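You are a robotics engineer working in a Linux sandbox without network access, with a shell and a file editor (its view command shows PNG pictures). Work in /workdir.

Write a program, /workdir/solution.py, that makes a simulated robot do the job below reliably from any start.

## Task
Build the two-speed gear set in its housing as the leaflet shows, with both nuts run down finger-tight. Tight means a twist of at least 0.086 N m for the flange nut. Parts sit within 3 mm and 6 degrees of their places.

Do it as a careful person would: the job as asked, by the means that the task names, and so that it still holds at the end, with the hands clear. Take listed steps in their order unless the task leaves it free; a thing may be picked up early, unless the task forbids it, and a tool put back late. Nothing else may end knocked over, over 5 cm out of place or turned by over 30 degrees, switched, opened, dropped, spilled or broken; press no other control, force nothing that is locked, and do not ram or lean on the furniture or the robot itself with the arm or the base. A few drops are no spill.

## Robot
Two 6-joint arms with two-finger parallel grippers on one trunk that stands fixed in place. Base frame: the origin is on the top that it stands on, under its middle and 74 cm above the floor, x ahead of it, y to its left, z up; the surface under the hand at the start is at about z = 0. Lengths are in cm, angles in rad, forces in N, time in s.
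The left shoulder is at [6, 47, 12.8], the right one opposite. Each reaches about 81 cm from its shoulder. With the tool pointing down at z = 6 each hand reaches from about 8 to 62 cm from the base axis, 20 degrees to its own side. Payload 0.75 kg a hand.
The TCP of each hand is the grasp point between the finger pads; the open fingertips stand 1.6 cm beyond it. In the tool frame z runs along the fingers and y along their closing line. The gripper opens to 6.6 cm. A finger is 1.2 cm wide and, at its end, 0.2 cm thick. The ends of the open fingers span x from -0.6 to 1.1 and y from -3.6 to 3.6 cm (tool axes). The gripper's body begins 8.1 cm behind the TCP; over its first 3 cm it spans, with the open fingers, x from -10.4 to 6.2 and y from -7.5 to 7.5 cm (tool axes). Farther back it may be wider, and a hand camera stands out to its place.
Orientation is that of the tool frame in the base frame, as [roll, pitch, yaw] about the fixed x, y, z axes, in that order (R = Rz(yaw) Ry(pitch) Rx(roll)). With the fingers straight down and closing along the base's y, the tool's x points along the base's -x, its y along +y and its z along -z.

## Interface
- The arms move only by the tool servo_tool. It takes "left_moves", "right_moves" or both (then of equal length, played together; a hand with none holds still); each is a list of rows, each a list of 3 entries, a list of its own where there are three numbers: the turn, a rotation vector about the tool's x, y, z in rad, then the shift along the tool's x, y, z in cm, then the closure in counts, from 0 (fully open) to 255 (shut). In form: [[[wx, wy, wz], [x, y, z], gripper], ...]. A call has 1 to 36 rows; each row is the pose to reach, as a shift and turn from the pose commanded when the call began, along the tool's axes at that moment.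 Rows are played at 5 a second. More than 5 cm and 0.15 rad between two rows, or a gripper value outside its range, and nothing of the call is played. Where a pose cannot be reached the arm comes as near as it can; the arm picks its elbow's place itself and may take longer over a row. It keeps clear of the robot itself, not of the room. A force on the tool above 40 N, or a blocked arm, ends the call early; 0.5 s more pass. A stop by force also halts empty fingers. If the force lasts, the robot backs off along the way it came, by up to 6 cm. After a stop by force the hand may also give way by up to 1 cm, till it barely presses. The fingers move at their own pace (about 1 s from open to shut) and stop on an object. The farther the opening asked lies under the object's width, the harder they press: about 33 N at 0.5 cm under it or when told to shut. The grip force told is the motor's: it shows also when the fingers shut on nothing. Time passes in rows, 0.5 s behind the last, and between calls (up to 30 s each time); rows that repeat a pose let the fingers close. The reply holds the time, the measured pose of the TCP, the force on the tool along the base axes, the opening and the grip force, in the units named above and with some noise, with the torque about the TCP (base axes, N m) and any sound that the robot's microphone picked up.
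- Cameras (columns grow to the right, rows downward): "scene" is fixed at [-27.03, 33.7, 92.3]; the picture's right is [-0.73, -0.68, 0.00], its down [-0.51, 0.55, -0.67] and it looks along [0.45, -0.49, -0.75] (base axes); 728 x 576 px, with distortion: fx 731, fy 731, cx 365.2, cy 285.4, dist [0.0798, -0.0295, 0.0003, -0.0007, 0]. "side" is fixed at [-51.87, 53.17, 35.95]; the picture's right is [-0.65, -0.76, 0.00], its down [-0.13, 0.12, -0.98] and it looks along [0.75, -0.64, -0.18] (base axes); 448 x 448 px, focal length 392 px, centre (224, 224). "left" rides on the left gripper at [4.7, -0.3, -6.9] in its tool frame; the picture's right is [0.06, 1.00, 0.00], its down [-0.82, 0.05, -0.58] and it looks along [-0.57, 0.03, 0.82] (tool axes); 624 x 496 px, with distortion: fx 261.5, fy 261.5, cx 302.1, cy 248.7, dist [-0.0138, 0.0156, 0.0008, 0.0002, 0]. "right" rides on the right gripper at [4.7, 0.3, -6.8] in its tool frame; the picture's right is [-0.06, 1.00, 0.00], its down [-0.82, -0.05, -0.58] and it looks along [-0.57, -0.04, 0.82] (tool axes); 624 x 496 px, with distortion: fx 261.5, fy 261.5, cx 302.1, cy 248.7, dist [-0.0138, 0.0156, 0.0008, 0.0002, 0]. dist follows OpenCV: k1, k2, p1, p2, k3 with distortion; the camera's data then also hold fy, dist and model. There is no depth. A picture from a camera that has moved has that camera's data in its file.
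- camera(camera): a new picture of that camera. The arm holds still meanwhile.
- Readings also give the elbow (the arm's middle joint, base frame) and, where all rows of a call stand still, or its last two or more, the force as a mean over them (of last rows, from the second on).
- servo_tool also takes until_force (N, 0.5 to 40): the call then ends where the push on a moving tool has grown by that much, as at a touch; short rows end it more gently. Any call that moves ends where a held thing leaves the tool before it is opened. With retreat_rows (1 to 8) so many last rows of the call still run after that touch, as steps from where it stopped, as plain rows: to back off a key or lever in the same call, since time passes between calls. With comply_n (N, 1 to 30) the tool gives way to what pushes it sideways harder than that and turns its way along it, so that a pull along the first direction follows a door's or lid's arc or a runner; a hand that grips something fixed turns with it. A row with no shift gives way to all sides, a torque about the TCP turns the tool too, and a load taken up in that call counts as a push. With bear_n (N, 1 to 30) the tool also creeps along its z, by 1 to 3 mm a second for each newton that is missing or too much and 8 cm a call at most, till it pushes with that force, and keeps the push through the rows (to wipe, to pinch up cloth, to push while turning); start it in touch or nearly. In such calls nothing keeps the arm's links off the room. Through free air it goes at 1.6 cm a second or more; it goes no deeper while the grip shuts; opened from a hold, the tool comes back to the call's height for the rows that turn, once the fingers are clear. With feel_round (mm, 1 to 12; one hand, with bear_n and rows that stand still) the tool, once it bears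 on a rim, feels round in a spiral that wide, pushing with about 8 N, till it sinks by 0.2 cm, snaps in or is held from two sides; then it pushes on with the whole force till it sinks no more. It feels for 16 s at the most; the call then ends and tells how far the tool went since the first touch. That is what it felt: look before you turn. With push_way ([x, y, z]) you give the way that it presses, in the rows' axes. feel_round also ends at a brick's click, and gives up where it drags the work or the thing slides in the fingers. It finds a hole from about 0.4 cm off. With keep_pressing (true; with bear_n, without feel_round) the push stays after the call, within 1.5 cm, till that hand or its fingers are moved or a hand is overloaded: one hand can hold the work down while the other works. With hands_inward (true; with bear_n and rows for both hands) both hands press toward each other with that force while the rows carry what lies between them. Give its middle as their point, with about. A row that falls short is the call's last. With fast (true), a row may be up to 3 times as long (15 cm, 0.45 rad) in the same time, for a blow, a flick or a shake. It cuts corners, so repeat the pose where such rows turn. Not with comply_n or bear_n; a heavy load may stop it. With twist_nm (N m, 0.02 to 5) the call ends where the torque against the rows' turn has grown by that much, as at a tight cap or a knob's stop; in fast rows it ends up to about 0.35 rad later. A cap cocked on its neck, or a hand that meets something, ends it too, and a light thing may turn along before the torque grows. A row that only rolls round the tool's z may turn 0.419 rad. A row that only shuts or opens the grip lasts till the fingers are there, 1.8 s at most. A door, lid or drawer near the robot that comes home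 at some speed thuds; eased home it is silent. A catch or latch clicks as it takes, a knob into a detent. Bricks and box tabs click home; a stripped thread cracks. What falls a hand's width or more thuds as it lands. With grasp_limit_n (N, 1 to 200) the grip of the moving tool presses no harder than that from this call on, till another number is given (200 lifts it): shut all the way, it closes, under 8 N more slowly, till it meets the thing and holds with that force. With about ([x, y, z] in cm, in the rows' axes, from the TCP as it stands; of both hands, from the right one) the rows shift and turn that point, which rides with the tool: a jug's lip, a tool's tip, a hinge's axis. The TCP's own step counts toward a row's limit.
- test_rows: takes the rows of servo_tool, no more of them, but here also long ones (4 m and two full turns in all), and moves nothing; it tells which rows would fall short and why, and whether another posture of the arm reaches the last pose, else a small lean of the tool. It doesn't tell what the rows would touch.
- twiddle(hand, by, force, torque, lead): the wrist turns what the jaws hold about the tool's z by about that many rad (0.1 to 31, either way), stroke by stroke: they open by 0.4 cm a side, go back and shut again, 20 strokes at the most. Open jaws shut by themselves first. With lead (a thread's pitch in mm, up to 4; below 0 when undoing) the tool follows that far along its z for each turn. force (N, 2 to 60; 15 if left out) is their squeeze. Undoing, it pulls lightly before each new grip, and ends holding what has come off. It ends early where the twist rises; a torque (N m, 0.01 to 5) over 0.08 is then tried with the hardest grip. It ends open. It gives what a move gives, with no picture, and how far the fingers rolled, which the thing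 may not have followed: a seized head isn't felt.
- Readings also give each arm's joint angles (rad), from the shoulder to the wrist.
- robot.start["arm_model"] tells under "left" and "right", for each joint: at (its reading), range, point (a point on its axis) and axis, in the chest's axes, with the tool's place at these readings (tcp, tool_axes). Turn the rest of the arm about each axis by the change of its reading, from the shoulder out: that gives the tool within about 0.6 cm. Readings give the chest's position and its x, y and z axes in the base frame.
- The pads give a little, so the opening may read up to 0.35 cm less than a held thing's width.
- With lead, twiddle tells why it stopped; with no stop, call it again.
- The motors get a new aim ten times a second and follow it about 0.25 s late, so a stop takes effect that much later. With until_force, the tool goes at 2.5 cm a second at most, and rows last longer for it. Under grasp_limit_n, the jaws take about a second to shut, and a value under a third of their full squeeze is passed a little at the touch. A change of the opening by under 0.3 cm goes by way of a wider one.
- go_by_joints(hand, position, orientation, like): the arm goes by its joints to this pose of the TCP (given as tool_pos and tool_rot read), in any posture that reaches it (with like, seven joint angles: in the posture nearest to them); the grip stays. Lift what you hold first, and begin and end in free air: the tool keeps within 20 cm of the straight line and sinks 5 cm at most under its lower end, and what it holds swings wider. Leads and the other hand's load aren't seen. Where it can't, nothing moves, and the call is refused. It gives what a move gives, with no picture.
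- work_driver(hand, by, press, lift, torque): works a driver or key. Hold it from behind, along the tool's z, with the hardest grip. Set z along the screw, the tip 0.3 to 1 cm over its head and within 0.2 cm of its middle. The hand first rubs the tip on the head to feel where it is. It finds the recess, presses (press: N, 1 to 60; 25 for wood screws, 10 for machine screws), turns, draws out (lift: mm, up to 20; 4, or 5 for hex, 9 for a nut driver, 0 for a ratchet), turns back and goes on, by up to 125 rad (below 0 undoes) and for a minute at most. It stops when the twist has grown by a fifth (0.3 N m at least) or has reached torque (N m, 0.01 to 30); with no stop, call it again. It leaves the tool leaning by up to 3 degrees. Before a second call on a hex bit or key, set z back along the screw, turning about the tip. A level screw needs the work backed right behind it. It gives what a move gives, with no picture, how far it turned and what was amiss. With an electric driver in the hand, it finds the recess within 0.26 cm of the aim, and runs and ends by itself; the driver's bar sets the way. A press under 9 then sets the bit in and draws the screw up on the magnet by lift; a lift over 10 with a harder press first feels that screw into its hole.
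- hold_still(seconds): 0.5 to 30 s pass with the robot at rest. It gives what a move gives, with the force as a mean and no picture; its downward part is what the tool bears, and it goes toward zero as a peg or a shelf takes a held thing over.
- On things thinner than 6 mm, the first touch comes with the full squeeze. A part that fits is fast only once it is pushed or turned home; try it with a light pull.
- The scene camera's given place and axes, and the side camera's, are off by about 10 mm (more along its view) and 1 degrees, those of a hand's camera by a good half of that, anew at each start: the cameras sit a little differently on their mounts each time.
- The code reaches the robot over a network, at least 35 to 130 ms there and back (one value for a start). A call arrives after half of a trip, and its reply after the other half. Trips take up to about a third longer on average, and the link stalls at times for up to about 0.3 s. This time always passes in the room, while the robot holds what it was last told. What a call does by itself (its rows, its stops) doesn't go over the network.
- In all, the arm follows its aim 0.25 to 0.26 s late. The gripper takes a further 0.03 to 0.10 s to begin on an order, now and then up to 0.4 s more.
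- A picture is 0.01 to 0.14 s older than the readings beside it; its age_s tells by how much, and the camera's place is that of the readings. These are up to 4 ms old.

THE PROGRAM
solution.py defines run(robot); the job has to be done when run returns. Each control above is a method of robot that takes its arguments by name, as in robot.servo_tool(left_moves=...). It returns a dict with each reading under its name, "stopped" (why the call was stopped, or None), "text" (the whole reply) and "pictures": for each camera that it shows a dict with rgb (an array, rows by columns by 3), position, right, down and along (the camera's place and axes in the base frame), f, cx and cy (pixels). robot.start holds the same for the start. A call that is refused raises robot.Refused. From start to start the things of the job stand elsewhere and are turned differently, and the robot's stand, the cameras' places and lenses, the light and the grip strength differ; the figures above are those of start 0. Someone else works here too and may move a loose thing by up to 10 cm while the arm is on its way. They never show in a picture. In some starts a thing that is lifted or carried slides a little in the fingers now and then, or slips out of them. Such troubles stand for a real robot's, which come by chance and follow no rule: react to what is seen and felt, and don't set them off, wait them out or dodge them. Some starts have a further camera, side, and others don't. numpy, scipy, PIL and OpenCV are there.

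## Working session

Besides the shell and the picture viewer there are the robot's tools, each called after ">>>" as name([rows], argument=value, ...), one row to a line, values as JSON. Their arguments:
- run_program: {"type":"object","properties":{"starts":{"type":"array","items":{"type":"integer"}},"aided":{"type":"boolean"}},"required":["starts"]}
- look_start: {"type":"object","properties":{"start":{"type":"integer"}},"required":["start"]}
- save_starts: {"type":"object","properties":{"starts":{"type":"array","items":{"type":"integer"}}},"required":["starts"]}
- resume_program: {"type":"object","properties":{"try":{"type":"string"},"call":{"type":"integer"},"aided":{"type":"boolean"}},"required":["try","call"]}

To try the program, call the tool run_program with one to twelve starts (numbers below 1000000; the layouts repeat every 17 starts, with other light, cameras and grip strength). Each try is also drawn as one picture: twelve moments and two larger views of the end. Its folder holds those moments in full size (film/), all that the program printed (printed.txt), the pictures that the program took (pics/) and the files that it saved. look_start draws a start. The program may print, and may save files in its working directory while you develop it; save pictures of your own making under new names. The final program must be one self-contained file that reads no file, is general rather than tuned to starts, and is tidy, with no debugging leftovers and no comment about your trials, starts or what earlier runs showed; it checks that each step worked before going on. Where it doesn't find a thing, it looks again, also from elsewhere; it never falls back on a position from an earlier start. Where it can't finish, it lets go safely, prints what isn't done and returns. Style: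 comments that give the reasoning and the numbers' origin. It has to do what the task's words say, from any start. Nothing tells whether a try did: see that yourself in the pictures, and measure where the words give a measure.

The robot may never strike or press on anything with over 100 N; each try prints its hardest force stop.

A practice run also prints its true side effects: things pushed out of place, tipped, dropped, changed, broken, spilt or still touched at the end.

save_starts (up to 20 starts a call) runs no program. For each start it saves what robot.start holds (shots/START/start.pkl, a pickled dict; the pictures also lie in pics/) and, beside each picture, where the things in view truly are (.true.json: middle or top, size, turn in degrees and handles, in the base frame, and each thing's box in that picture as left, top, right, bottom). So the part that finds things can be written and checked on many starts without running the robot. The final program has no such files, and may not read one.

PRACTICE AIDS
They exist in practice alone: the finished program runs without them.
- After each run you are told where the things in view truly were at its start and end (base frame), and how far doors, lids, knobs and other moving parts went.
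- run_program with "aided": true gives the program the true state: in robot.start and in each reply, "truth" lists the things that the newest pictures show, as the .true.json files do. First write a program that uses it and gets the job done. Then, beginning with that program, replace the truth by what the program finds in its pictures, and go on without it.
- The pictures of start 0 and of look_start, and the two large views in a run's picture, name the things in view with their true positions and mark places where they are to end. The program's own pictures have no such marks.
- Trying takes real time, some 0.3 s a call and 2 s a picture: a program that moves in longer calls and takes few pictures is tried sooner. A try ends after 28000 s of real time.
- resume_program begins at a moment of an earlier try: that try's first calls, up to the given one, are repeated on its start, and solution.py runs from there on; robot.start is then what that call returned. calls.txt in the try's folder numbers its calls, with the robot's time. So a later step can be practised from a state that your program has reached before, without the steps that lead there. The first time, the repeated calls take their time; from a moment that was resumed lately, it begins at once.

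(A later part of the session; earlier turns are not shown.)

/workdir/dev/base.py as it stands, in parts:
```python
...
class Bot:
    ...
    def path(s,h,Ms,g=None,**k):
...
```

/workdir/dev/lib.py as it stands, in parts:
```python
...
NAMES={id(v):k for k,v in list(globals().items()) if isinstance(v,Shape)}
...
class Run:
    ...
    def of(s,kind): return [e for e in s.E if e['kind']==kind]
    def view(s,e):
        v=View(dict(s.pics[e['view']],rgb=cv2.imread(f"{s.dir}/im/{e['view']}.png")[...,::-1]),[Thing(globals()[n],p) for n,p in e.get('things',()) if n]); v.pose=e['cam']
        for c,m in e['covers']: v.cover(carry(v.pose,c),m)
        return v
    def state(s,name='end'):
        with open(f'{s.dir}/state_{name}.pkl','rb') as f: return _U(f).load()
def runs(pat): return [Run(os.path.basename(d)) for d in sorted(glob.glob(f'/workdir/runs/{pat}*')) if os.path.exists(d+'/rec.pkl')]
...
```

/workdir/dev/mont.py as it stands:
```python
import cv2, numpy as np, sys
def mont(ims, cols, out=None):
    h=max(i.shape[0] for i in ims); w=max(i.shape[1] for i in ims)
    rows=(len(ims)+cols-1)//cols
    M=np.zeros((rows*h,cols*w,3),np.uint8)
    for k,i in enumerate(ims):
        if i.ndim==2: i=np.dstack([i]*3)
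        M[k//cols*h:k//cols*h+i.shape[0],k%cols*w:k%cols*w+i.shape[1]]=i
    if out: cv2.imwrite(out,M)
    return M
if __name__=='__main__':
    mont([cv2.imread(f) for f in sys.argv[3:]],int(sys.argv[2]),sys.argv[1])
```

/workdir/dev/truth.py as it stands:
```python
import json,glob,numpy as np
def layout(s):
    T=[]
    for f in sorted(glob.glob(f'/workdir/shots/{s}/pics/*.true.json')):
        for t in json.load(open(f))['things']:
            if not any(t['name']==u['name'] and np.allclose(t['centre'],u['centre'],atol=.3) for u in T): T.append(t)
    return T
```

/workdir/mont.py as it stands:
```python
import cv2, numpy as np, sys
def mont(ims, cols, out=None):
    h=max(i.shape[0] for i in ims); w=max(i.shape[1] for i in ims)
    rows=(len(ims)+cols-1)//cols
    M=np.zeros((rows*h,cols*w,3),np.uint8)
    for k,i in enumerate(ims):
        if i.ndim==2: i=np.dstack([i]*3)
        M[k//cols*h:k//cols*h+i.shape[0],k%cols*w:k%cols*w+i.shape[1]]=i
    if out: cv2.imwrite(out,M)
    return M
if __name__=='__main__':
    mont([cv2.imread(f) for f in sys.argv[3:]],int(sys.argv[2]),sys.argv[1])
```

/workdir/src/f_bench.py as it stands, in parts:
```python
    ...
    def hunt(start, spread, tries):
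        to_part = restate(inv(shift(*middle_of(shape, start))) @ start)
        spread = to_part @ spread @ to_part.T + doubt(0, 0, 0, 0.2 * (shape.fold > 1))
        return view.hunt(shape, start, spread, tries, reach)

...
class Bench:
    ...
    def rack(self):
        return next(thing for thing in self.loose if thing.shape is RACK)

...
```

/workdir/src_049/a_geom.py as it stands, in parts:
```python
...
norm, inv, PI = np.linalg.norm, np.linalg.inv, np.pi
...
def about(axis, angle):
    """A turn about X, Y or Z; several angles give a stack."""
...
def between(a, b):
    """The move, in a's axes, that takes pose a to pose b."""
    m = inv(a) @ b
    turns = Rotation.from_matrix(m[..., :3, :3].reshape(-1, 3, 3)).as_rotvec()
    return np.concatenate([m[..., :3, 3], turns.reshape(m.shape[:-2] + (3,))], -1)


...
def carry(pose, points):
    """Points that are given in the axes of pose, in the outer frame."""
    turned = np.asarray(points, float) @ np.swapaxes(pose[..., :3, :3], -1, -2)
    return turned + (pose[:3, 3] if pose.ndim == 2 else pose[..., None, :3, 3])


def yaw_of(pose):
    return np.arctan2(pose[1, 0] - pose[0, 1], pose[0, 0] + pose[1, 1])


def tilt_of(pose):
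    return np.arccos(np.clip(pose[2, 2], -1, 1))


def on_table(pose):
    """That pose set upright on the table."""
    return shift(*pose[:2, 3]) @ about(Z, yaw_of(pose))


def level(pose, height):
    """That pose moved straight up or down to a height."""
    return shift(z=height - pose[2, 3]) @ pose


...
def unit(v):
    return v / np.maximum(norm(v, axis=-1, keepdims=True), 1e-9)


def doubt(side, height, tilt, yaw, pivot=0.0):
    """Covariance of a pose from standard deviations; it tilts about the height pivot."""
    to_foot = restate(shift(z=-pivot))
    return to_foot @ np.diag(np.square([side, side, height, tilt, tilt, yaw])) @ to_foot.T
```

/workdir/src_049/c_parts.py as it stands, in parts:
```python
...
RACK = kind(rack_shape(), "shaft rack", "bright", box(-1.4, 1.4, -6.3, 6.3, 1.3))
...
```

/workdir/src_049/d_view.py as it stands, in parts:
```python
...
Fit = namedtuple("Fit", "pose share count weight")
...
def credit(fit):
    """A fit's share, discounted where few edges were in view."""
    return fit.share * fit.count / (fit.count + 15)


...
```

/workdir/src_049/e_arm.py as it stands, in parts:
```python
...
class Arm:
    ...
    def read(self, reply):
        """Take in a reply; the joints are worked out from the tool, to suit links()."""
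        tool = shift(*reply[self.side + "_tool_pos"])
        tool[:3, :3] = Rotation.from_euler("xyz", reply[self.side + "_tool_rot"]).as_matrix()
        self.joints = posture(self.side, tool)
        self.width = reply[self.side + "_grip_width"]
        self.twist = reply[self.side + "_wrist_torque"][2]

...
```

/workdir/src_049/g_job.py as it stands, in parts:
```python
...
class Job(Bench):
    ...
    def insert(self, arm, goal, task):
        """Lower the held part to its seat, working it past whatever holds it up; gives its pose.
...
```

```bash
cd /workdir && for r in runs/046* runs/048* runs/050* runs/054*; do echo "== $r"; awk '/STEP shift rail/{f=1;n=0} f{ if (/STEP|examine|held|TROUBLE/) print; if (/wiggle/) n++; if (/STATE/) {print "wiggles",n; exit}}' $r/dbg.txt | sed 's/array//g; s/  */ /g' | cut -c1-150; done 2>&1 | head -230
```

```text
== runs/046_start138
[249 412s] STEP shift rail right 1.601 pitch 0.3 place 44.96
[251 416s] examine [(0.88, 66, ([ 0.02, -0.02, 0.01, 0. , -0. , -0. ]))]
[253 419s] examine [(0.7, 67, ([-0.02, 0. , 0.01, 0.01, 0. , 0. ]))]
[257 426s] held 0.824 51 [ -0.14 -0.96 0.34 -13.86 0.52 -0.04] 0.66 ERR [-0.7 1.6 0.2] tilt0 yaw0
[259 428s] held 0.922 51 [ -0.32 -1.15 0.94 -21.25 4.11 -0.06] 0.66 ERR [-0.5 1.8 1.5] tilt0 yaw0
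wiggles 0
== runs/046_start139
[221 372s] STEP shift rail left 0.3 pitch 0.0 place -44.86
[224 378s] examine [(0.73, 67, ([ 0.09, -0.08, 0. , -0.01, 0.02, 0. ]))]
[226 381s] examine [(0.78, 67, ([-0.05, 0.03, -0. , 0.01, -0. , -0. ]))]
[231 389s] held 0.833 48 [ -0.14 0.77 -0.1 -0.77 -10.36 -0.02] 0.65 ERR [-3.4 -1.4 -1.1] tilt1 yaw0
[233 391s] held 0.826 46 [-0.21 0.78 0.01 10.05 10.47 0.03] 0.65 ERR [-1.7 -2. -0.2] tilt0 yaw0
wiggles 1
== runs/046_start140
[230 386s] STEP shift rail left 0.3 pitch 0.0 place -44.531
[233 392s] examine [(0.79, 66, ([ 0.02, -0. , -0. , -0. , -0. , -0. ]))]
[235 394s] examine [(0.78, 67, ([-0.01, -0.01, 0.01, -0. , 0. , -0. ]))]
[239 402s] held 0.729 48 [-0.36 1.07 0.41 15.86 3.29 0.06] 0.64 ERR [ 2.2 -0.1 0.7] tilt1 yaw0
[241 404s] held 0.854 48 [-0.44 1.06 0.41 16.3 5.66 0.07] 0.64 ERR [1.6 0.2 0.5] tilt0 yaw0
wiggles 0
== runs/046_start141
[375 1274s] STEP shift rail left 0.704 pitch 0.15 place -45.198
[378 1281s] examine [(0.89, 66, ([-0.01, -0.02, 0.01, 0. , 0.03, 0. ]))]
[380 1283s] examine [(0.8, 66, ([-0. , 0.05, 0.02, 0. , -0.01, -0. ]))]
[384 1290s] held 0.84 50 [ 0.12 0.64 0.11 3.95 -2.51 0.01] 0.66 ERR [ 4.5 -0.6 -0.3] tilt0 yaw0
[386 1293s] held 0.843 51 [ 0.16 0.6 -0.01 -10.73 -2.99 -0.02] 0.66 ERR [4.4 0.4 0. ] tilt0 yaw0
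wiggles 0
== runs/046_start142
[224 369s] STEP shift rail right 2.11 pitch 0.45 place 15.148
[226 373s] examine [(0.66, 67, ([0.03, 0.03, 0.01, 0.01, 0. , 0. ]))]
[228 376s] examine [(0.78, 67, ([ 0.01, 0.05, 0.02, -0. , 0.01, 0. ]))]
[232 383s] held 0.893 56 [-0.73 -0.71 -0.23 -5.37 7.76 -0.02] 0.68 ERR [1.9 2.6 0.2] tilt1 yaw0
[234 385s] held 0.789 57 [ -2.13 -2.75 -0.11 -34.92 26.76 -0.06] 0.68 ERR [ 0.1 2.6 -0.1] tilt1 yaw0
[234 385s] held 0.855 55 [ -1.84 -2.31 2.78 25.95 -15.96 0.05] 0.68 ERR [-1.9 2.2 2.8] tilt1 yaw0
wiggles 0
== runs/046_start143
[217 353s] STEP shift rail left 1.253 pitch 0.3 place -44.321
[220 360s] examine [(0.85, 65, ([ 0.03, -0.03, -0. , -0.01, 0.01, -0. ]))]
[222 362s] examine [(0.78, 65, ([ 0.01, -0. , 0.02, 0.01, -0. , -0. ]))]
[226 369s] held 0.808 52 [-0.16 0.81 0.3 12.57 3.6 0.04] 0.66 ERR [2.8 2.7 0.2] tilt0 yaw0
[228 371s] held 0.863 51 [-2.17 3.9 0.25 64.98 39.54 0.21] 0.66 ERR [1.7 3.7 0.5] tilt0 yaw0
[228 371s] held 0.843 51 [-2.1 3.77 -0.14 69.99 42.39 0.27] 0.66 ERR [2. 3.5 0. ] tilt0 yaw0
wiggles 0
== runs/046_start144
[232 383s] STEP shift rail right 2.054 pitch 0.45 place 44.984
[234 388s] examine [(0.75, 67, ([ 0.01, -0.01, 0.01, 0. , 0. , 0. ]))]
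[236 391s] examine [(0.73, 66, ([-0. , -0.02, 0.01, 0. , 0. , 0. ]))]
[240 398s] held 0.839 56 [ 0.26 1.09 -1.17 38.7 -19.53 0.06] 0.68 ERR [ 1.6 -2. -1.5] tilt1 yaw0
[240 398s] held 0.889 54 [-0.93 -0.77 2.76 20.36 -9. 0.05] 0.68 ERR [ 0.4 -3. 2.4] tilt1 yaw0
[242 400s] held 0.93 57 [ -1.65 -1.98 1.1 -46.82 34.43 -0.06] 0.68 ERR [ 1.3 -2.2 0.5] tilt3 yaw0
[242 400s] held 0.944 54 [-0.95 -0.83 2.88 20.21 -7.11 0.04] 0.68 ERR [ 0.4 -3. 2.4] tilt3 yaw0
wiggles 1
== runs/046_start145
[267 438s] STEP shift rail left 0.676 pitch 0.15 place -44.036
[270 444s] examine [(0.81, 67, ([ 0.02, 0. , 0. , -0.01, 0.01, 0. ]))]
[272 446s] examine [(0.77, 65, ([ 0. , -0.03, 0.01, 0.01, -0. , 0. ]))]
[276 453s] held 0.854 48 [-0.48 1.16 0.16 10.83 3.46 0.07] 0.65 ERR [3.8 4.4 0.6] tilt1 yaw0
[278 455s] held 0.771 48 [-0.4 1.2 0.06 10.07 4.04 0.06] 0.65 ERR [ 3.4 3.9 -0. ] tilt0 yaw0
wiggles 0
== runs/046_start146
[257 431s] STEP shift rail left 0.677 pitch 0.15 place -45.043
[260 438s] examine [(0.75, 67, ([ 0.05, -0.05, -0. , -0.01, 0.02, -0. ]))]
[262 440s] examine [(0.73, 67, ([-0. , -0.01, -0. , 0.01, -0.01, 0. ]))]
[266 447s] held 0.745 51 [-0.21 1.05 -0.15 19.62 11.61 0.22] 0.67 ERR [ 1.2 1. -0.6] tilt1 yaw0
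[268 450s] held 0.731 52 [-0.38 0.89 -0.06 15.43 12.75 0.18] 0.67 ERR [ 0.6 0.9 -0.4] tilt0 yaw0
wiggles 0
== runs/046_start147
[221 367s] STEP shift rail left 0.666 pitch 0.15 place -44.308
[224 373s] examine [(0.73, 67, ([ 0.01, -0.01, 0. , -0.01, 0.01, -0. ]))]
[226 375s] examine [(0.81, 67, ([-0.01, 0.01, 0.01, 0. , -0. , 0. ]))]
[230 383s] held 0.796 54 [-3.23 6.35 -0.12 86.63 42.04 0.69] 0.67 ERR [-7.9 4.4 -0.3] tilt1 yaw0
[230 383s] held 0.824 51 [ -0.6 2.43 3.16 5.88 -13.11 0.02] 0.67 ERR [-6.9 3.5 3.1] tilt1 yaw0
[232 386s] held 0.78 50 [ 0.23 1.37 0.41 18.72 -5.7 0.1 ] 0.67 ERR [-5. 2.6 0.6] tilt5 yaw0
wiggles 0
== runs/046_start148
[248 393s] STEP shift rail left 0.669 pitch 0.15 place -45.05
[251 400s] examine [(0.85, 66, ([ 0.02, -0.02, 0. , -0.01, 0.02, -0. ]))]
[253 402s] examine [(0.82, 65, ([-0.02, 0.02, 0.01, 0.01, -0.01, 0. ]))]
[257 409s] held 0.735 49 [ 0.8 -0.22 0.92 2.02 -6.48 -0. ] 0.67 ERR [1.6 0.8 0.1] tilt0 yaw0
[259 411s] held 0.84 50 [ 0.79 -0.36 0.72 7.99 1.25 0.02] 0.67 ERR [ 2.1 1.3 -0.2] tilt0 yaw0
wiggles 2
== runs/046_start149
[264 534s] STEP shift rail left 0.305 pitch 0.0 place -44.601
[267 540s] examine [(0.73, 67, ([ 0.08, -0.05, 0. , -0.01, 0.02, 0. ]))]
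[269 543s] examine [(0.72, 67, ([-0.08, 0.05, 0.01, 0.01, -0.01, 0. ]))]
[273 550s] held 0.778 45 [ 0.59 0.34 0.56 9.15 -3.61 0.02] 0.67 ERR [ 5.9 -0.4 -0.1] tilt1 yaw0
[275 552s] held 0.761 46 [ 0.36 0.27 0.61 11.21 12.46 0.07] 0.67 ERR [ 5.9 -0.9 0. ] tilt0 yaw0
wiggles 0
== runs/048_start150
[381 1180s] STEP shift rail right 2.049 pitch 0.45 place 45.0
[383 1186s] examine [(0.81, 67, ([0.01, 0. , 0.01, 0. , 0. , 0. ]))]
[385 1188s] examine [(0.71, 66, ([-0.01, -0.01, 0.01, 0. , 0. , 0. ]))]
[388 1196s] TROUBLE the shift rail is not in the fingers ['shift rail [35.9, 5.0] z[-0.1, 0.9] tilt90 yaw111.0']
[398 1261s] examine [(0.62, 56, ([ 0.05, -0. , 0.08, -0.01, 0. , 0. ]))]
[400 1263s] examine [(0.75, 57, ([-0.05, 0.04, 0.04, 0.01, 0. , -0. ]))]
[407 1277s] STEP shift rail left 4.438 pitch 0.92 place -30.0
[410 1313s] examine [(0.71, 82, ([ 0.04, 0.22, 0.01, -0.02, -0. , 0. ]))]
[412 1315s] examine [(0.59, 82, ([ 0. , 0. , 0.01, 0. , -0. , 0. ]))]
[416 1324s] held 0.935 62 [-0.33 0.32 -0.93 5.7 -6.41 0.04] 0.69 ERR [-3.1 0.5 -0.3] tilt179 yaw0
[418 1326s] held 0.952 62 [-0.11 0.29 -0.94 4.52 -7.2 0.04] 0.69 ERR [-2.8 -0.4 0.1] tilt180 yaw0
wiggles 0
== runs/048_start151
[234 390s] STEP shift rail left 0.679 pitch 0.15 place -44.758
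[237 396s] examine [(0.77, 66, ([ 0.02, -0.02, 0.01, -0.01, 0.01, 0. ]))]
[239 398s] examine [(0.82, 66, ([ 0.02, -0.01, 0.02, 0.01, 0. , 0. ]))]
[243 405s] held 0.769 52 [-0.62 0. 0.63 -0.58 11.23 -0.06] 0.67 ERR [ 6.6 1.2 -0. ] tilt1 yaw0
[245 407s] held 0.796 54 [-2.8 2.23 -0.19 30.27 39.39 -0.33] 0.67 ERR [ 6.1 2.6 -0.3] tilt0 yaw0
[245 407s] held 0.769 52 [ -1.49 0.84 3.4 -25.25 -12.96 0.19] 0.67 ERR [5.6 3.1 3.3] tilt0 yaw0
wiggles 1
== runs/048_start152
[242 424s] STEP shift rail left 0.669 pitch 0.15 place -45.095
[245 431s] examine [(0.87, 67, ([ 0.05, -0.07, 0. , -0.02, 0.03, 0. ]))]
[247 433s] examine [(0.83, 66, ([ 0.06, -0.08, 0.01, -0.02, 0.03, -0. ]))]
[252 442s] held 0.865 52 [-0.73 1.5 -0.18 25.49 7.08 -0.06] 0.68 ERR [3.2 1.5 2.2] tilt3 yaw0
[254 444s] held 0.904 52 [-0.77 1.53 -0.12 28.16 8.99 -0.05] 0.68 ERR [2.8 2. 2.8] tilt2 yaw0
wiggles 2
== runs/048_start153
[251 431s] STEP shift rail right 2.191 pitch 0.45 place 44.987
[253 436s] examine [(0.75, 67, ([0.02, 0. , 0.01, 0. , 0. , 0. ]))]
[255 438s] examine [(0.74, 66, ([ 0.02, 0.06, 0.03, -0. , 0.01, 0. ]))]
[258 446s] TROUBLE the shift rail is not in the fingers ['shift rail [39.5, 2.0] z[-0.1, 0.9] tilt90 yaw2.0']
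[264 470s] STEP shift rail right 5.648 pitch 0.92 place 14.987
[267 507s] examine [(0.76, 82, ([-0.02, 0.04, -0.11, 0.01, 0. , -0. ]))]
[269 509s] examine [(0.72, 82, ([0. , 0.03, 0.01, 0. , 0. , 0. ]))]
[278 523s] held 0.93 57 [-0. 0.21 -0.62 2.41 3.52 -0.01] 0.64 ERR [ 7.5 1.1 -0.1] tilt0 yaw0
[280 525s] held 0.931 58 [ 0.08 0.21 -0.6 0.7 -0.04 -0. ] 0.64 ERR [ 6.7 1.3 -0.1] tilt0 yaw0
wiggles 0
== runs/048_start154
[244 429s] STEP shift rail left 0.307 pitch 0.0 place -45.451
[247 436s] examine [(0.78, 67, ([ 0.12, -0.1 , 0.01, -0.01, 0.02, -0. ]))]
[249 438s] examine [(0.73, 67, ([-0.08, 0.04, -0. , 0.01, -0.01, -0. ]))]
[254 446s] held 0.771 48 [-0.72 0.94 0.02 2.82 -3.1 0. ] 0.67 ERR [-0.5 0.9 -0.4] tilt0 yaw0
[256 448s] held 0.787 47 [-0.87 1.02 0.2 17.5 16.68 0. ] 0.67 ERR [-0. 0.3 -0. ] tilt1 yaw0
wiggles 0
== runs/048_start155
[240 402s] STEP shift rail right 1.561 pitch 0.3 place 45.075
[242 406s] examine [(0.88, 66, ([0.02, 0. , 0. , 0.01, 0.01, 0. ]))]
[244 409s] examine [(0.74, 66, ([ 0.02, 0.06, 0. , -0. , 0. , 0. ]))]
[253 420s] held 0.754 57 [ -0.27 -1.06 -0.11 -10.17 2.03 -0. ] 0.67 ERR [-1.6 2.6 0. ] tilt0 yaw0
[255 422s] held 0.87 54 [ -0.87 -1.94 0.38 -25.62 12.48 0.01] 0.67 ERR [-1.6 2.1 0.9] tilt0 yaw0
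wiggles 0
== runs/048_start156
[252 496s] STEP shift rail left 0.305 pitch 0.0 place -44.897
[255 502s] examine [(0.69, 67, ([ 0.07, -0.05, 0. , -0. , 0.01, -0. ]))]
[257 504s] examine [(0.72, 67, ([-0.05, 0.03, 0.01, 0. , -0.01, -0. ]))]
[261 512s] held 0.778 45 [-0.37 0.6 0.87 15.25 19.01 -0.02] 0.67 ERR [-3.4 -1.5 -0.3] tilt1 yaw0
[263 514s] held 0.844 45 [-0.26 0.47 0.31 7.71 9.56 -0.01] 0.67 ERR [-3.2 -2. -0.3] tilt1 yaw0
wiggles 0
== runs/048_start157
[234 411s] STEP shift rail left 0.312 pitch 0.0 place -44.726
[237 418s] examine [(0.76, 66, ([ 0.05, -0.02, 0. , -0.01, 0.01, 0. ]))]
[239 420s] examine [(0.7, 66, ([-0.02, -0. , 0.01, 0. , -0. , 0. ]))]
[243 428s] held 0.727 44 [-0.18 0.68 0.22 7.83 5.28 0.04] 0.65 ERR [ 0.8 -0.1 -0.4] tilt1 yaw0
[245 430s] held 0.818 44 [-0.16 0.67 0.19 8.45 6.27 0.04] 0.65 ERR [ 1.4 -0. 0.1] tilt0 yaw0
wiggles 0
== runs/048_start158
[240 443s] STEP shift rail left 0.671 pitch 0.15 place -45.19
[243 450s] examine [(0.81, 67, ([ 0.02, 0.01, -0. , -0.01, 0. , -0. ]))]
[245 452s] examine [(0.73, 67, ([-0.03, -0. , 0.01, 0. , -0. , 0. ]))]
[250 460s] held 0.702 47 [-0.29 0.27 0.13 0.07 -2.24 0. ] 0.65 ERR [3.7 0.8 0.5] tilt0 yaw0
[250 460s] held 0.723 47 [ -0.83 0.92 2.35 -11.85 -8.16 0.05] 0.65 ERR [2.7 1.7 2.7] tilt0 yaw0
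[252 463s] held 0.723 47 [-0.32 0.19 -0.08 -1.12 0.65 0. ] 0.65 ERR [ 3.5 0.2 -0.2] tilt1 yaw0
wiggles 0
== runs/048_start159
[240 420s] STEP shift rail right 2.055 pitch 0.45 place 15.203
[242 424s] examine [(0.82, 67, ([0.02, 0.02, 0.01, 0. , 0. , 0. ]))]
[244 427s] examine [(0.73, 66, ([-0.01, -0.03, -0. , 0.01, 0. , 0. ]))]
[249 435s] held 0.852 54 [ -0.82 -0.1 1. -14.76 18.38 -0. ] 0.68 ERR [-0.1 2.3 0.7] tilt1 yaw0
[251 438s] held 0.891 55 [ -1.91 -1.97 1.08 -40.04 35.09 0.01] 0.68 ERR [-1.1 2.1 1.4] tilt0 yaw0
[251 438s] held 0.893 56 [ -0.28 0.68 -0.48 52.03 -22.25 -0.01] 0.68 ERR [-1.6 1.9 -0.1] tilt0 yaw0
wiggles 0
== runs/050_start163
[225 371s] STEP shift rail left 0.674 pitch 0.15 place -45.04
[228 378s] examine [(0.77, 66, ([ 0.01, -0. , 0. , -0. , 0. , -0. ]))]
[230 380s] examine [(0.73, 66, ([-0. , 0.05, 0.01, -0. , -0. , -0. ]))]
[234 387s] held 0.86 50 [-0.45 0.48 0.36 -1.71 0.21 0. ] 0.65 ERR [0.8 0.6 1. ] tilt1 yaw0
[236 390s] held 0.86 50 [-0.53 0.48 0.39 -2.79 1.34 0. ] 0.65 ERR [0.8 0.6 0.4] tilt1 yaw0
wiggles 4
== runs/050_start164
[216 364s] STEP shift rail left 0.667 pitch 0.15 place -44.36
[219 370s] examine [(0.79, 67, ([ 0.04, -0.02, -0. , -0.01, 0.02, -0. ]))]
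[221 373s] examine [(0.77, 66, ([ 0.01, -0.01, -0. , 0. , -0.01, 0. ]))]
[226 381s] held 0.774 53 [-3.13 4.76 0.63 68.13 45.91 -0.26] 0.66 ERR [-8. 4.3 -0.6] tilt2 yaw0
[226 381s] held 0.765 51 [-3.53 5.32 2.72 72.15 49.58 -0.29] 0.66 ERR [-8.3 4.7 1.5] tilt2 yaw0
[228 384s] held 0.577 52 [-0.21 1.14 0.19 18.81 3.97 -0.06] 0.66 ERR [-6.2 2.7 -0.3] tilt3 yaw0
[228 384s] held 0.745 51 [ -1.43 2.65 6.02 -9.43 -14.86 0.05] 0.66 ERR [-9.1 4.9 5.3] tilt3 yaw0
wiggles 9
== runs/050_start165
[233 375s] STEP shift rail left 0.678 pitch 0.15 place -44.978
[236 381s] examine [(0.75, 65, ([ 0.05, -0.03, -0. , -0.01, 0.02, -0. ]))]
[238 384s] examine [(0.77, 65, ([-0.01, 0.06, 0.01, 0. , -0.01, 0. ]))]
[242 391s] held 0.788 52 [-0.47 1.13 0.12 10.16 -1.32 0.08] 0.66 ERR [1.6 1.2 0.7] tilt0 yaw0
[244 393s] held 0.769 52 [-1.47 2.96 -0.03 39.63 18.5 0.38] 0.66 ERR [1.7 1.5 0.5] tilt0 yaw0
[244 393s] held 0.784 51 [ -1.11 2.2 3.25 -20.38 -19.05 -0.23] 0.66 ERR [0.5 2.6 3.8] tilt0 yaw0
wiggles 0
== runs/050_start166
[222 373s] STEP shift rail left 0.308 pitch 0.0 place -44.576
[225 379s] examine [(0.76, 66, ([ 0.13, -0.11, 0. , -0.01, 0.03, 0. ]))]
[227 381s] examine [(0.74, 66, ([-0.14, 0.1 , 0. , 0.01, -0.02, 0. ]))]
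[231 389s] held 0.851 47 [-0.45 0.01 0.39 0.7 1.94 0.01] 0.64 ERR [ 6.8 -0.7 0. ] tilt0 yaw0
[233 391s] held 0.783 46 [-0.35 -0.03 0.01 -0.44 10.4 0.04] 0.64 ERR [ 7. -0.6 0.4] tilt0 yaw0
wiggles 0
== runs/050_start167
[239 397s] STEP shift rail right 2.037 pitch 0.45 place 45.043
[241 403s] examine [(0.72, 67, ([ 0.01, -0. , 0. , 0.01, 0. , 0. ]))]
[243 405s] examine [(0.62, 65, ([-0. , 0.01, -0. , 0. , 0. , 0. ]))]
[248 413s] held 0.909 55 [-0.66 -0.25 1.13 -7.91 14.99 -0.02] 0.66 ERR [-3.4 -0.2 1.7] tilt1 yaw0
[250 415s] held 0.891 55 [-0.6 -0.32 0.92 -6.69 10.73 -0.02] 0.66 ERR [-3.7 0.4 1.5] tilt1 yaw0
wiggles 0
== runs/050_start168
[229 368s] STEP shift rail left 0.667 pitch 0.15 place -44.754
[232 374s] examine [(0.78, 67, ([ 0.05, -0.02, -0. , -0.01, 0.02, -0. ]))]
[234 376s] examine [(0.75, 65, ([-0.02, -0.02, 0.01, 0.01, -0.01, -0. ]))]
[239 384s] held 0.82 50 [-0.53 0.88 0.47 8.22 6.41 0.02] 0.65 ERR [6.4 1.8 1. ] tilt1 yaw0
[241 386s] held 0.82 50 [-0.46 0.86 0.43 6.84 4.82 0.02] 0.65 ERR [6.5 2.2 1. ] tilt0 yaw0
wiggles 1
== runs/050_start169
[235 384s] STEP shift rail left 0.664 pitch 0.15 place -45.199
[238 390s] examine [(0.76, 66, ([ 0. , 0.01, -0. , -0.01, 0. , 0. ]))]
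[240 393s] examine [(0.8, 66, ([ 0.06, -0.04, 0.01, 0.01, 0. , -0. ]))]
[244 399s] held 0.837 49 [-0.69 0.46 0.18 0.2 1.48 0. ] 0.67 ERR [5.1 1.1 0.6] tilt0 yaw0
[246 401s] held 0.84 50 [-0.7 0.46 0.05 0.28 4.81 0. ] 0.67 ERR [4.9 0.4 0.1] tilt0 yaw0
wiggles 0
== runs/050_start170
[227 378s] STEP shift rail right 2.193 pitch 0.45 place 44.993
[229 382s] examine [(0.75, 67, ([ 0.01, 0. , 0.01, 0. , -0. , 0. ]))]
[231 385s] examine [(0.74, 66, ([-0.01, -0.01, 0.01, 0. , 0. , 0. ]))]
[235 392s] held 0.833 54 [ -0.08 0.06 1.01 -14.07 15.38 -0. ] 0.66 ERR [5.5 1. 0.3] tilt0 yaw0
[237 394s] held 0.907 54 [ -1.39 -1.99 0.95 -47.15 35.35 0.02] 0.66 ERR [4.6 0.5 0.2] tilt1 yaw0
```

```bash
cd /workdir && sed -n '/^def rack_shape/,/^$/p;/^def rail_shape/,/^$/p;/^def shaft_shape/,/^$/p' src/c_parts.py; cat > t7.py <<'EOF'
import sys; sys.path.insert(0,'dev')
exec(open('dev/lib.py').read())
import pickle
out=[]
for R in runs('046')+runs('048')+runs('049')+runs('050')+runs('054'):
    F=[e for e in R.of('fit') if e['stack'] and 'examine' in e['stack'] ]
    views=[]
    for e in F:
        if e['shape']=='RACK' and e['view'] not in views: views.append(e['view'])
    line=[]
    for v in views:
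        ra=[e for e in F if e['view']==v and e['shape']=='RACK']; ro=[e for e in F if e['view']==v and e['shape']!='RACK']
        a=max(ra,key=lambda e:credit(Fit(*e['fit']))); b=max(ro,key=lambda e:credit(Fit(*e['fit'])))
        prior=ra[-1]['pose']
        out.append(dict(run=R.name,view=v,rack=ra[-1],rod=ro[-1],pic=R.pics[v],dir=R.dir))
        d=between(prior,a['fit'][0]); t=tilt_of(inv(a['fit'][0])@b['fit'][0])
        line.append('%s %.2f/%d dz%+.1f t%.0f'%(b['shape'][0],a['fit'][1],a['fit'][2],d[2]*10,1e3*t))
    print(R.name[-9:],' | '.join(line[:6]))
pickle.dump(out,open('/tmp/rackviews.pkl','wb'))
EOF
python t7.py
```

```text
def rack_shape():
    s = Shape(face=1.8, fold=2)
    block, ears = box(-1.8, 1.8, -6.8, 6.8, 0.3), box(-1.2, 1.2, -9, 9)
    s.slab(block, 0, 1.8)
    s.rim(block, 1.8, 100)
    s.rim(block, 0.0, 100, NEAR)
    s.slab(ears, 0, 0.3)
    s.rim(ears, 0.3, 120, keep=lambda x, y: abs(y) > 7)
    for y in (-8, 8):
        s.rim(circle(0.45, 0, y), 0.55, 16)
    return s

def shaft_shape(body, fold):
    s = Shape(face=8.2, fold=fold)
    journal, shoulder = circle(0.58), circle(0.98)
    for outline, z0, z1 in (journal, 0, 8.1), (shoulder, 1, 1.5), (body, 1.5, 6.3):
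        s.slab(outline, z0, z1)
    s.rim(journal, 0.12, 16, NEAR)
    s.rim(shoulder, 1.02, 24, NEAR)
    s.rim(shoulder, 1.5, 40)
    s.rim(body, 1.5, 24, NEAR)
    s.wall(body, 1.5, 6.3, 16)
    s.wall(journal, 6.4, 8.1, 8)
    s.rim(journal, 8.06, 24)
    s.rim(circle(0.44), 8.2, 16)
    for corner in body[:fold]:
        s.line([*corner, 1.5], [*corner, 6.3], 16)
    return s

def rail_shape():
    s = Shape(face=6.8, fold=0)
    s.slab(circle(0.39), 0, 6.72)
    s.wall(circle(0.39), 0.1, 6.7, 26)
    s.rim(circle(0.39), 0.1, 16, NEAR)
    s.rim(circle(0.39), 6.72, 24, FAR)
    s.rim(circle(0.34), 6.75, 20, NEAR)
    return s

_start138 I 0.93/147 dz+0.2 t9 | I 0.89/147 dz+0.4 t8 | I 0.87/95 dz+0.1 t7 | O 0.94/122 dz-1.4 t11 | O 0.98/115 dz+0.6 t22 | R 0.94/159 dz+0.2 t3
_start139 I 0.89/148 dz-0.4 t10 | I 0.90/144 dz-0.2 t15 | I 0.88/82 dz+0.0 t6 | O 0.80/189 dz+0.4 t12 | O 0.94/154 dz-0.7 t18 | R 0.82/128 dz+1.9 t21
_start140 I 0.91/148 dz+0.5 t11 | I 0.85/140 dz+0.1 t9 | I 0.92/99 dz+0.1 t12 | O 0.91/191 dz+0.1 t6 | O 0.91/173 dz-0.4 t17 | R 0.91/136 dz-0.3 t4
_start141 I 0.93/148 dz-0.0 t11 | I 0.91/147 dz-0.1 t12 | I 0.93/134 dz+0.1 t2 | I 0.91/139 dz-0.3 t6 | I 0.94/95 dz+0.3 t6 | O 0.93/163 dz-0.2 t3
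_start142 I 0.93/121 dz+1.1 t9 | I 0.93/144 dz+0.4 t8 | I 0.92/106 dz+1.1 t29 | O 0.94/78 dz-2.7 t20 | O 0.95/96 dz+0.1 t21 | R 0.94/144 dz-1.0 t8
_start143 I 0.90/147 dz+0.7 t8 | I 0.91/145 dz-0.3 t9 | I 0.93/134 dz+0.7 t7 | O 0.76/140 dz-0.7 t15 | O 0.97/121 dz-0.9 t14 | R 0.72/80 dz+0.7 t14
_start144 I 0.96/102 dz-0.6 t12 | I 0.93/94 dz-0.1 t14 | I 0.93/100 dz+0.7 t21 | O 0.91/76 dz-0.8 t16 | O 0.93/87 dz+0.1 t12 | R 0.96/130 dz+0.5 t3
_start145 I 0.92/148 dz-1.3 t10 | I 0.89/149 dz-0.4 t11 | I 0.89/84 dz-0.2 t10 | O 0.76/190 dz+1.1 t16 | O 0.93/152 dz-1.1 t16 | O 0.86/133 dz+0.9 t6
_start146 I 0.89/149 dz+1.8 t15 | I 0.86/138 dz-0.7 t14 | I 0.86/94 dz+0.4 t17 | O 0.87/190 dz-0.9 t6 | O 0.88/160 dz-0.7 t26 | R 0.81/94 dz+0.5 t22
_start147 I 0.91/149 dz-0.1 t11 | I 0.90/150 dz-0.6 t11 | I 0.93/83 dz+0.5 t12 | O 0.76/189 dz+0.2 t11 | O 0.95/149 dz-1.3 t15 | R 0.80/101 dz+0.8 t17
_start148 I 0.91/148 dz+0.4 t11 | I 0.88/149 dz-0.2 t13 | I 0.90/125 dz+0.2 t7 | O 0.93/187 dz+0.3 t27 | O 0.93/147 dz-1.1 t20 | R 0.89/97 dz+0.8 t19
_start149 I 0.89/149 dz+1.2 t13 | I 0.91/146 dz-0.5 t12 | I 0.94/93 dz+0.4 t9 | O 0.79/188 dz-0.2 t27 | O 0.92/151 dz-0.8 t18 | R 0.94/127 dz+1.0 t19
_start150 I 0.98/95 dz-1.3 t19 | I 0.92/83 dz+0.1 t20 | I 0.86/103 dz+0.2 t34 | I 0.94/86 dz-0.0 t47 | O 0.91/68 dz-0.8 t16 | O 0.96/89 dz+0.1 t12
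_start151 I 0.94/143 dz-0.6 t12 | I 0.89/142 dz-0.0 t11 | I 0.93/98 dz+0.0 t16 | O 0.91/191 dz+0.3 t6 | O 0.94/174 dz+0.2 t17 | R 0.95/128 dz-0.5 t9
_start152 I 0.90/149 dz-0.4 t12 | I 0.89/142 dz-0.1 t12 | I 0.89/80 dz+0.2 t5 | O 0.93/190 dz+1.0 t31 | O 0.92/152 dz-1.4 t22 | R 0.89/94 dz+2.8 t34
_start153 I 0.93/122 dz+0.5 t6 | I 0.91/148 dz+0.0 t13 | I 0.91/113 dz+0.9 t24 | I 0.93/118 dz-0.1 t10 | I 0.87/83 dz-0.6 t9 | O 0.96/94 dz-1.3 t17
_start154 I 0.91/148 dz-1.5 t14 | I 0.92/149 dz+0.1 t15 | I 0.90/87 dz+0.2 t8 | O 0.84/188 dz+0.0 t34 | O 0.92/148 dz-0.5 t26 | R 0.91/129 dz+2.6 t24
_start155 I 0.92/142 dz+0.2 t9 | I 0.94/141 dz+0.1 t3 | I 0.93/120 dz-0.7 t9 | O 0.92/115 dz+0.1 t9 | O 0.96/127 dz-0.6 t4 | R 0.79/179 dz+1.6 t11
_start156 I 0.91/149 dz+0.1 t14 | I 0.88/141 dz+0.6 t15 | I 0.91/95 dz+0.1 t13 | O 0.83/189 dz-0.1 t10 | O 0.95/149 dz-1.1 t16 | R 0.82/131 dz+0.6 t8
_start157 I 0.93/148 dz+0.6 t12 | I 0.91/149 dz+0.1 t11 | I 0.93/96 dz-0.3 t13 | O 0.77/191 dz+0.4 t22 | O 0.92/156 dz-1.4 t24 | R 0.78/138 dz+0.6 t12
_start158 I 0.89/148 dz+1.2 t9 | I 0.90/149 dz-0.3 t6 | I 0.88/111 dz-0.3 t7 | O 0.91/181 dz+1.0 t28 | O 0.97/143 dz-1.3 t15 | R 0.82/100 dz+0.2 t7
_start159 I 0.94/121 dz+0.6 t8 | I 0.92/143 dz+0.5 t19 | I 0.89/107 dz+0.2 t30 | O 0.98/83 dz-2.2 t22 | O 0.95/105 dz+0.4 t20 | R 0.98/137 dz-0.7 t4
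_start163 I 0.92/147 dz+0.7 t11 | I 0.94/145 dz+0.3 t10 | I 0.93/134 dz+0.2 t3 | O 0.91/186 dz+0.4 t25 | O 0.94/157 dz-1.2 t16 | R 0.93/106 dz-0.7 t2
_start164 I 0.90/148 dz+0.6 t13 | I 0.88/147 dz-0.6 t11 | I 0.84/82 dz+0.2 t11 | O 0.92/186 dz+0.8 t28 | O 0.90/148 dz-1.5 t16 | R 0.91/93 dz+1.9 t23
_start165 I 0.91/148 dz+0.6 t12 | I 0.89/149 dz-0.3 t9 | I 0.87/115 dz+0.3 t9 | O 0.75/189 dz-0.1 t16 | O 0.88/166 dz-0.5 t18 | R 0.83/102 dz+0.9 t20
_start166 I 0.92/148 dz+1.0 t12 | I 0.93/147 dz-0.2 t13 | I 0.94/82 dz-0.0 t6 | O 0.87/189 dz+0.1 t6 | O 0.90/153 dz-1.0 t19 | R 0.90/130 dz-0.1 t28
_start167 I 0.91/104 dz-1.9 t20 | I 0.92/133 dz+0.3 t42 | I 0.80/115 dz-0.6 t49 | O 0.87/75 dz+1.3 t14 | O 0.83/82 dz-0.5 t16 | R 0.93/149 dz+2.1 t9
_start168 I 0.92/148 dz-0.4 t11 | I 0.91/149 dz-0.6 t10 | I 0.87/83 dz+0.3 t12 | O 0.86/189 dz+0.5 t30 | O 0.90/153 dz-0.9 t18 | R 0.91/98 dz+2.0 t23
_start169 I 0.91/148 dz+0.1 t11 | I 0.89/149 dz-0.1 t14 | I 0.90/83 dz-0.3 t8 | O 0.94/183 dz+0.7 t24 | O 0.93/143 dz-0.9 t12 | R 0.81/105 dz+0.2 t6
_start170 I 0.91/129 dz+0.2 t10 | I 0.89/157 dz+0.1 t38 | I 0.87/116 dz+0.1 t44 | O 0.74/93 dz+0.2 t15 | O 0.97/106 dz-0.1 t10 | R 0.97/147 dz-0.3 t2
_start171 I 0.95/144 dz-1.3 t9 | I 0.87/149 dz-0.2 t7 | I 0.90/88 dz-0.1 t7 | O 0.82/190 dz+0.9 t11 | O 0.91/159 dz-0.7 t15 | R 0.94/134 dz+1.5 t17
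_start172 I 0.90/145 dz-0.4 t13 | I 0.92/142 dz-0.3 t11 | I 0.92/129 dz+0.3 t8 | O 0.96/125 dz-0.4 t15 | O 0.93/150 dz+0.3 t22 | R 0.90/181 dz+1.3 t6
_start173 I 0.89/148 dz-0.5 t9 | I 0.88/147 dz-0.1 t11 | I 0.86/85 dz+0.2 t6 | O 0.88/189 dz-0.0 t40 | O 0.91/158 dz-0.3 t23 | R 0.91/135 dz+0.8 t31
_start174 I 0.88/149 dz+0.3 t12 | I 0.89/148 dz-0.0 t12 | I 0.85/81 dz+0.1 t10 | O 0.90/185 dz-0.1 t33 | O 0.93/141 dz-0.6 t18 | R 0.95/124 dz+0.6 t15
art510014 I 0.94/121 dz-1.8 t12 | I 0.96/154 dz+0.7 t15 | I 0.90/107 dz+0.8 t35 | O 0.92/86 dz-1.6 t27 | O 0.98/106 dz+0.3 t20 | R 0.86/153 dz+3.1 t41
```

```bash
cd /workdir && grep -n "rail" runs/048_start152/dbg.txt | head -3; C=2 python dev/show.py 054_start510014 3.2 "(200,0,400,270)" 240 242 && cp v/a.png v/b1.png && C=2 python dev/show.py 048_start152 2 "(100,0,500,300)" 245 247 && cp v/a.png v/b2.png && python -c "
import cv2,numpy as np
a,b=cv2.imread('v/b1.png'),cv2.imread('v/b2.png'); w=max(a.shape[1],b.shape[1])
p=lambda i: np.pad(i,((0,0),(0,w-i.shape[1]),(0,0)))
cv2.imwrite('v/rackfit.png',np.vstack([p(a),p(b)]))"
```

```text
285:[242 424s] STEP shift rail left 0.669 pitch 0.15 place -45.095
315:[270 470s]   TRUTH ['shift rail [27.6, -5.5] z[3.4, 10.2] tilt1 yaw102.0']
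```

View /workdir/v/rackfit.png

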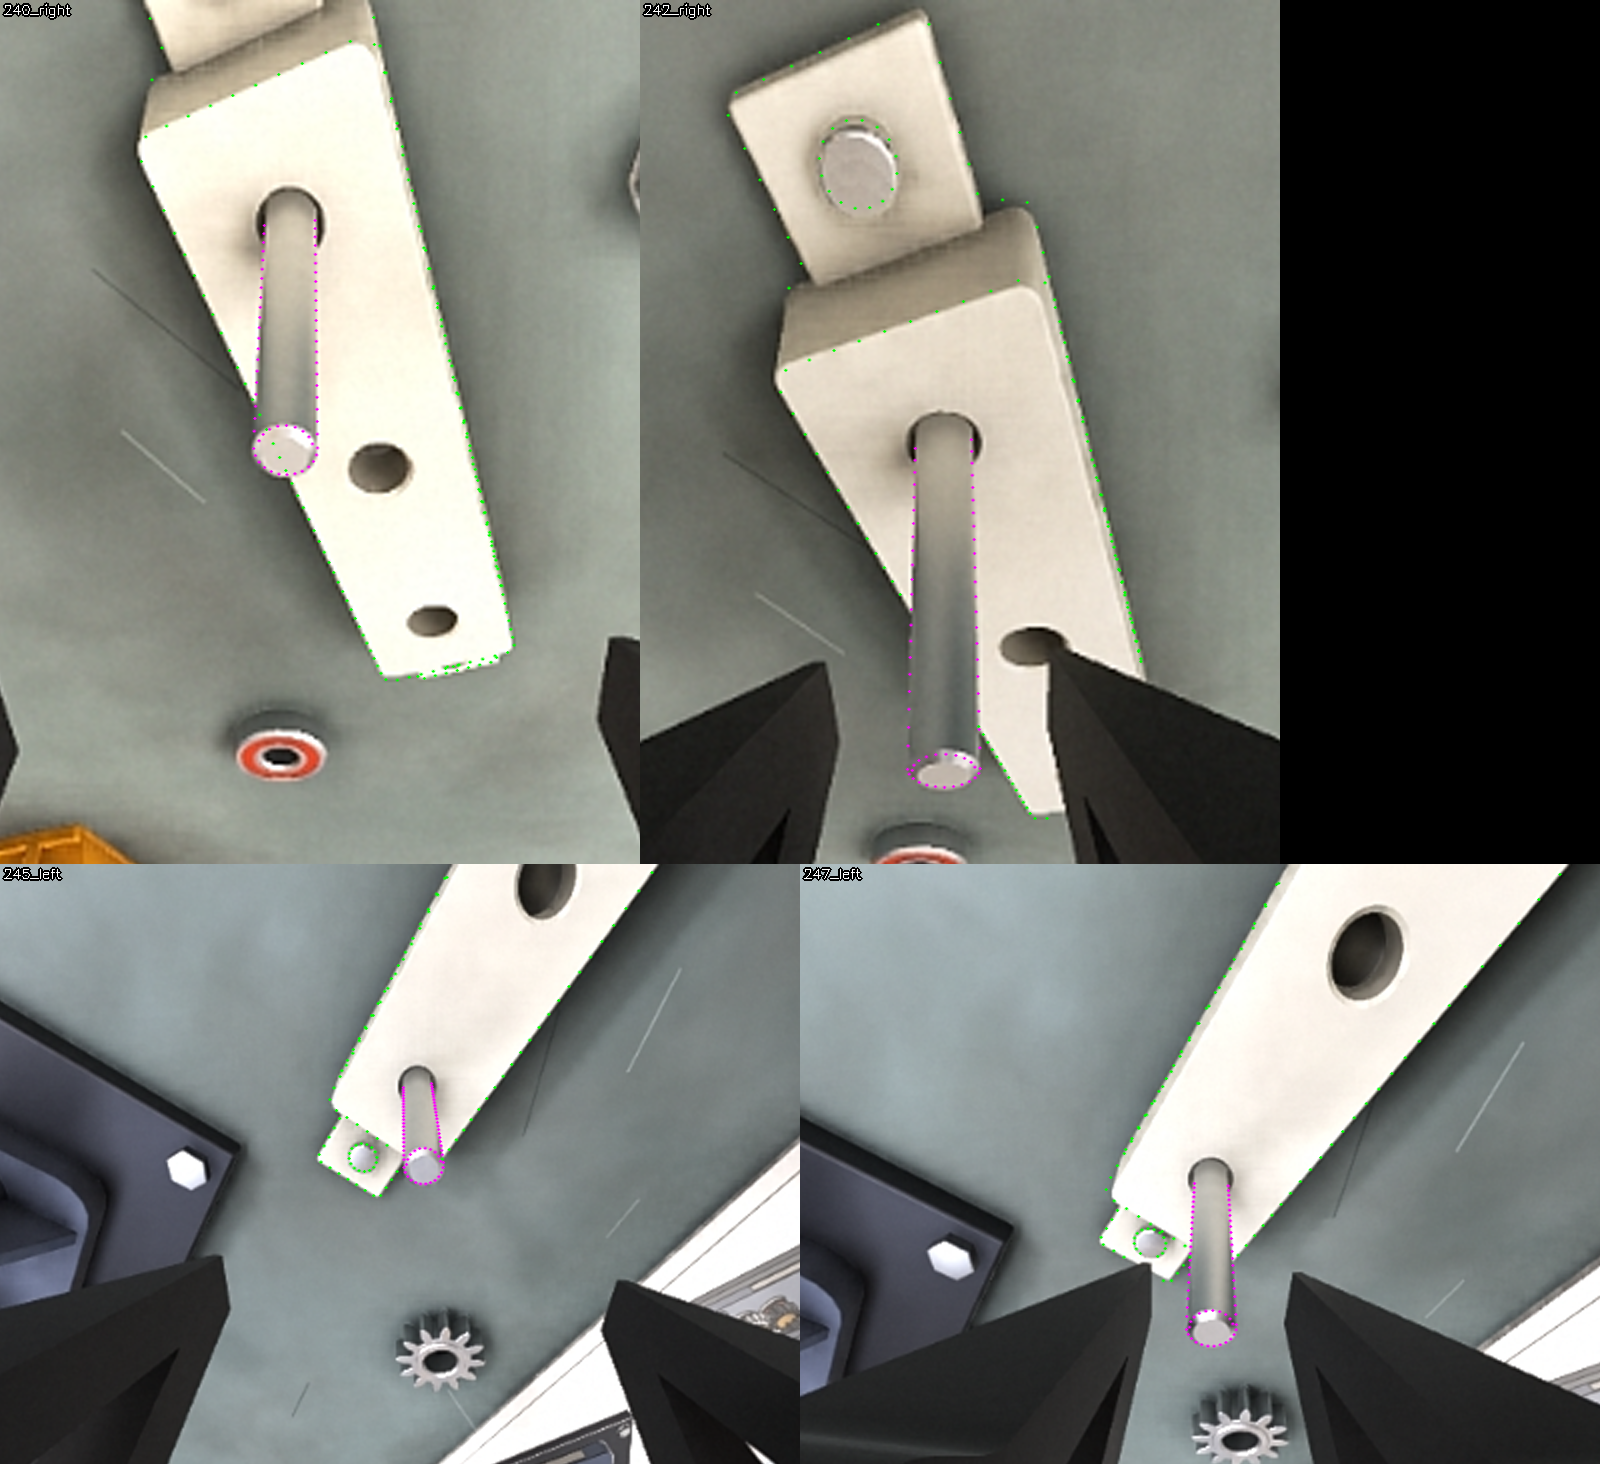

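```bash
cd /workdir && nproc && cat > t8.py <<'EOF'
import sys; sys.path.insert(0,'dev')
exec(open('dev/lib.py').read())
import pickle, copy
from multiprocessing import Pool
cv2.setNumThreads(1)
RN={'INPUT_SHAFT':'input shaft','OUTPUT_SHAFT':'output shaft','RAIL':'shift rail'}
def flat(p): return level(on_table(p),p[2,3])
def variant(k,view,shape,rack,rel):
    """gives new rack pose, new rel, rod pose"""
    if k==0:
        f=view.hunt(RACK,rack,doubt(.2,.2,.01,.01),8,10); rack=f.pose if f.share>.6 else rack
        p=view.hunt(shape,rack@rel,doubt(.1,.03,.01,.3,.5),10,6).pose
        return rack,inv(rack)@p,p
    rt,rz,z0,side,hz,tl={1:(.01,.2,0,.1,.03,.003),2:(.01,.2,0,.1,.1,.003),3:(.003,.2,0,.1,.1,.003),4:(.003,.2,0,.03,.15,.003),5:(.003,.1,1,.03,.1,.002),6:(.003,.2,0,.015,.2,.002)}[k]
    f=view.hunt(RACK,on_table(rack) if z0 else flat(rack),doubt(.2,rz,rt,.01),8,10); rack=f.pose if f.share>.6 else rack
    p=view.hunt(shape,flat(rack@rel),doubt(side,hz,tl,.3,.5),10,6).pose
    return rack,rel@about(Z,yaw_of(inv(rack@rel)@p)),p
def one(name):
    R=Run(name); J=R.state(0); out=[]
    calls={e['call']:e for e in R.of('call')}
    H=[t for e in calls.values() for t in (e['reply'].get('truth') or []) if 'housing' in t['name']]
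    if not H: return out
    fits=R.of('fit'); K=range(7)
    racks={k:J.rack.pose for k in K}; rels={k:{NAMES[id(t.shape)]:inv(J.rack.pose)@t.pose for t in J.loose if t.rack} for k in K}
    views=list(dict.fromkeys(e['view'] for e in fits if e['shape']=='RACK' and 'examine' in e['stack'])); done=set()
    for v in views:
        ra=[e for e in fits if e['view']==v and e['shape']=='RACK']; ro=[e for e in fits if e['view']==v and e['shape']!='RACK']
        n=ro[-1]['shape']; shape=globals()[n]
        if n in done: continue
        old=max(ro,key=lambda e:credit(Fit(*e['fit'])))['fit'][0]; view=R.view(ro[-1]); P={}
        for k in K: racks[k],rels[k][n],P[k]=variant(k,view,shape,racks[k],rels[k][n])
        if 'seize' in ro[-1]['stack']:
            done.add(n)
            h=[e for e in fits if e['shape']==n and 'measure_hold' in e['stack'] and e['expected'] is None and 0<e['call']-ro[-1]['call']<12]
            s=[e for e in fits if e['shape']==n and 'inspect' in e['stack'] and e['expected'] is None]
            if not h or not s: continue
            tr=lambda e:[t for t in calls[e['call']]['reply'].get('truth') or [] if t['name']==RN[n]]
            if not tr(h[0]) or not tr(s[-1]): continue
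            mid=[0,0,3.4 if n=='RAIL' else 4.1]
            off=carry(s[-1]['pose'],mid)-tr(s[-1])[0]['centre']; off[2]=0
            eye=unit((h[0]['cam'][:3,3]-h[0]['pose'][:3,3])*[1,1,0])
            errs=[]
            for k in K:
                c=carry(h[0]['pose']@about(Z,yaw_of(inv(inv(h[0]['cam'])@h[0]['pose'])@inv(view.pose)@old))@inv(old)@P[k],mid)-off-tr(h[0])[0]['centre']
                errs.append((10*c@eye,10*c[2],1e3*tilt_of(P[k])))
            out.append((name,n,tr(h[0])[0]['tilt'],np.array(errs)))
    return out
if __name__=='__main__':
    names=[os.path.basename(d) for p in ('046','048','050','054') for d in sorted(glob.glob(f'runs/{p}*'))]
    with Pool(os.cpu_count()) as p: O=sum(p.map(one,names,1),[])
    pickle.dump(O,open('/tmp/rackeval.pkl','wb'))
    for n in RN:
        E=np.array([o[3] for o in O if o[1]==n]); print(n,len(E))
        for k in range(E.shape[1]): print('  ',k,'mean',E[:,k].mean(0).round(1),'sd',E[:,k].std(0).round(1),'max',abs(E[:,k]).max(0).round(1))
    for o in O:
        if o[1]=='RAIL' and o[0][-3:] in('152','014'): print(o[0],o[2],o[3].round(1).tolist())
EOF
time OMP_NUM_THREADS=1 timeout 500 python t8.py
```

```text
2
INPUT_SHAFT 0Traceback (most recent call last):
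  File "/workdir/t8.py", line 54, in <module>
    for k in range(E.shape[1]): print('  ',k,'mean',E[:,k].mean(0).round(1),'sd',E[:,k].std(0).round(1),'max',abs(E[:,k]).max(0).round(1))
                   ~~~~~~~^^^
IndexError: tuple index out of range

real	0m5.991s
user	0m8.756s
sys	0m1.168s
```

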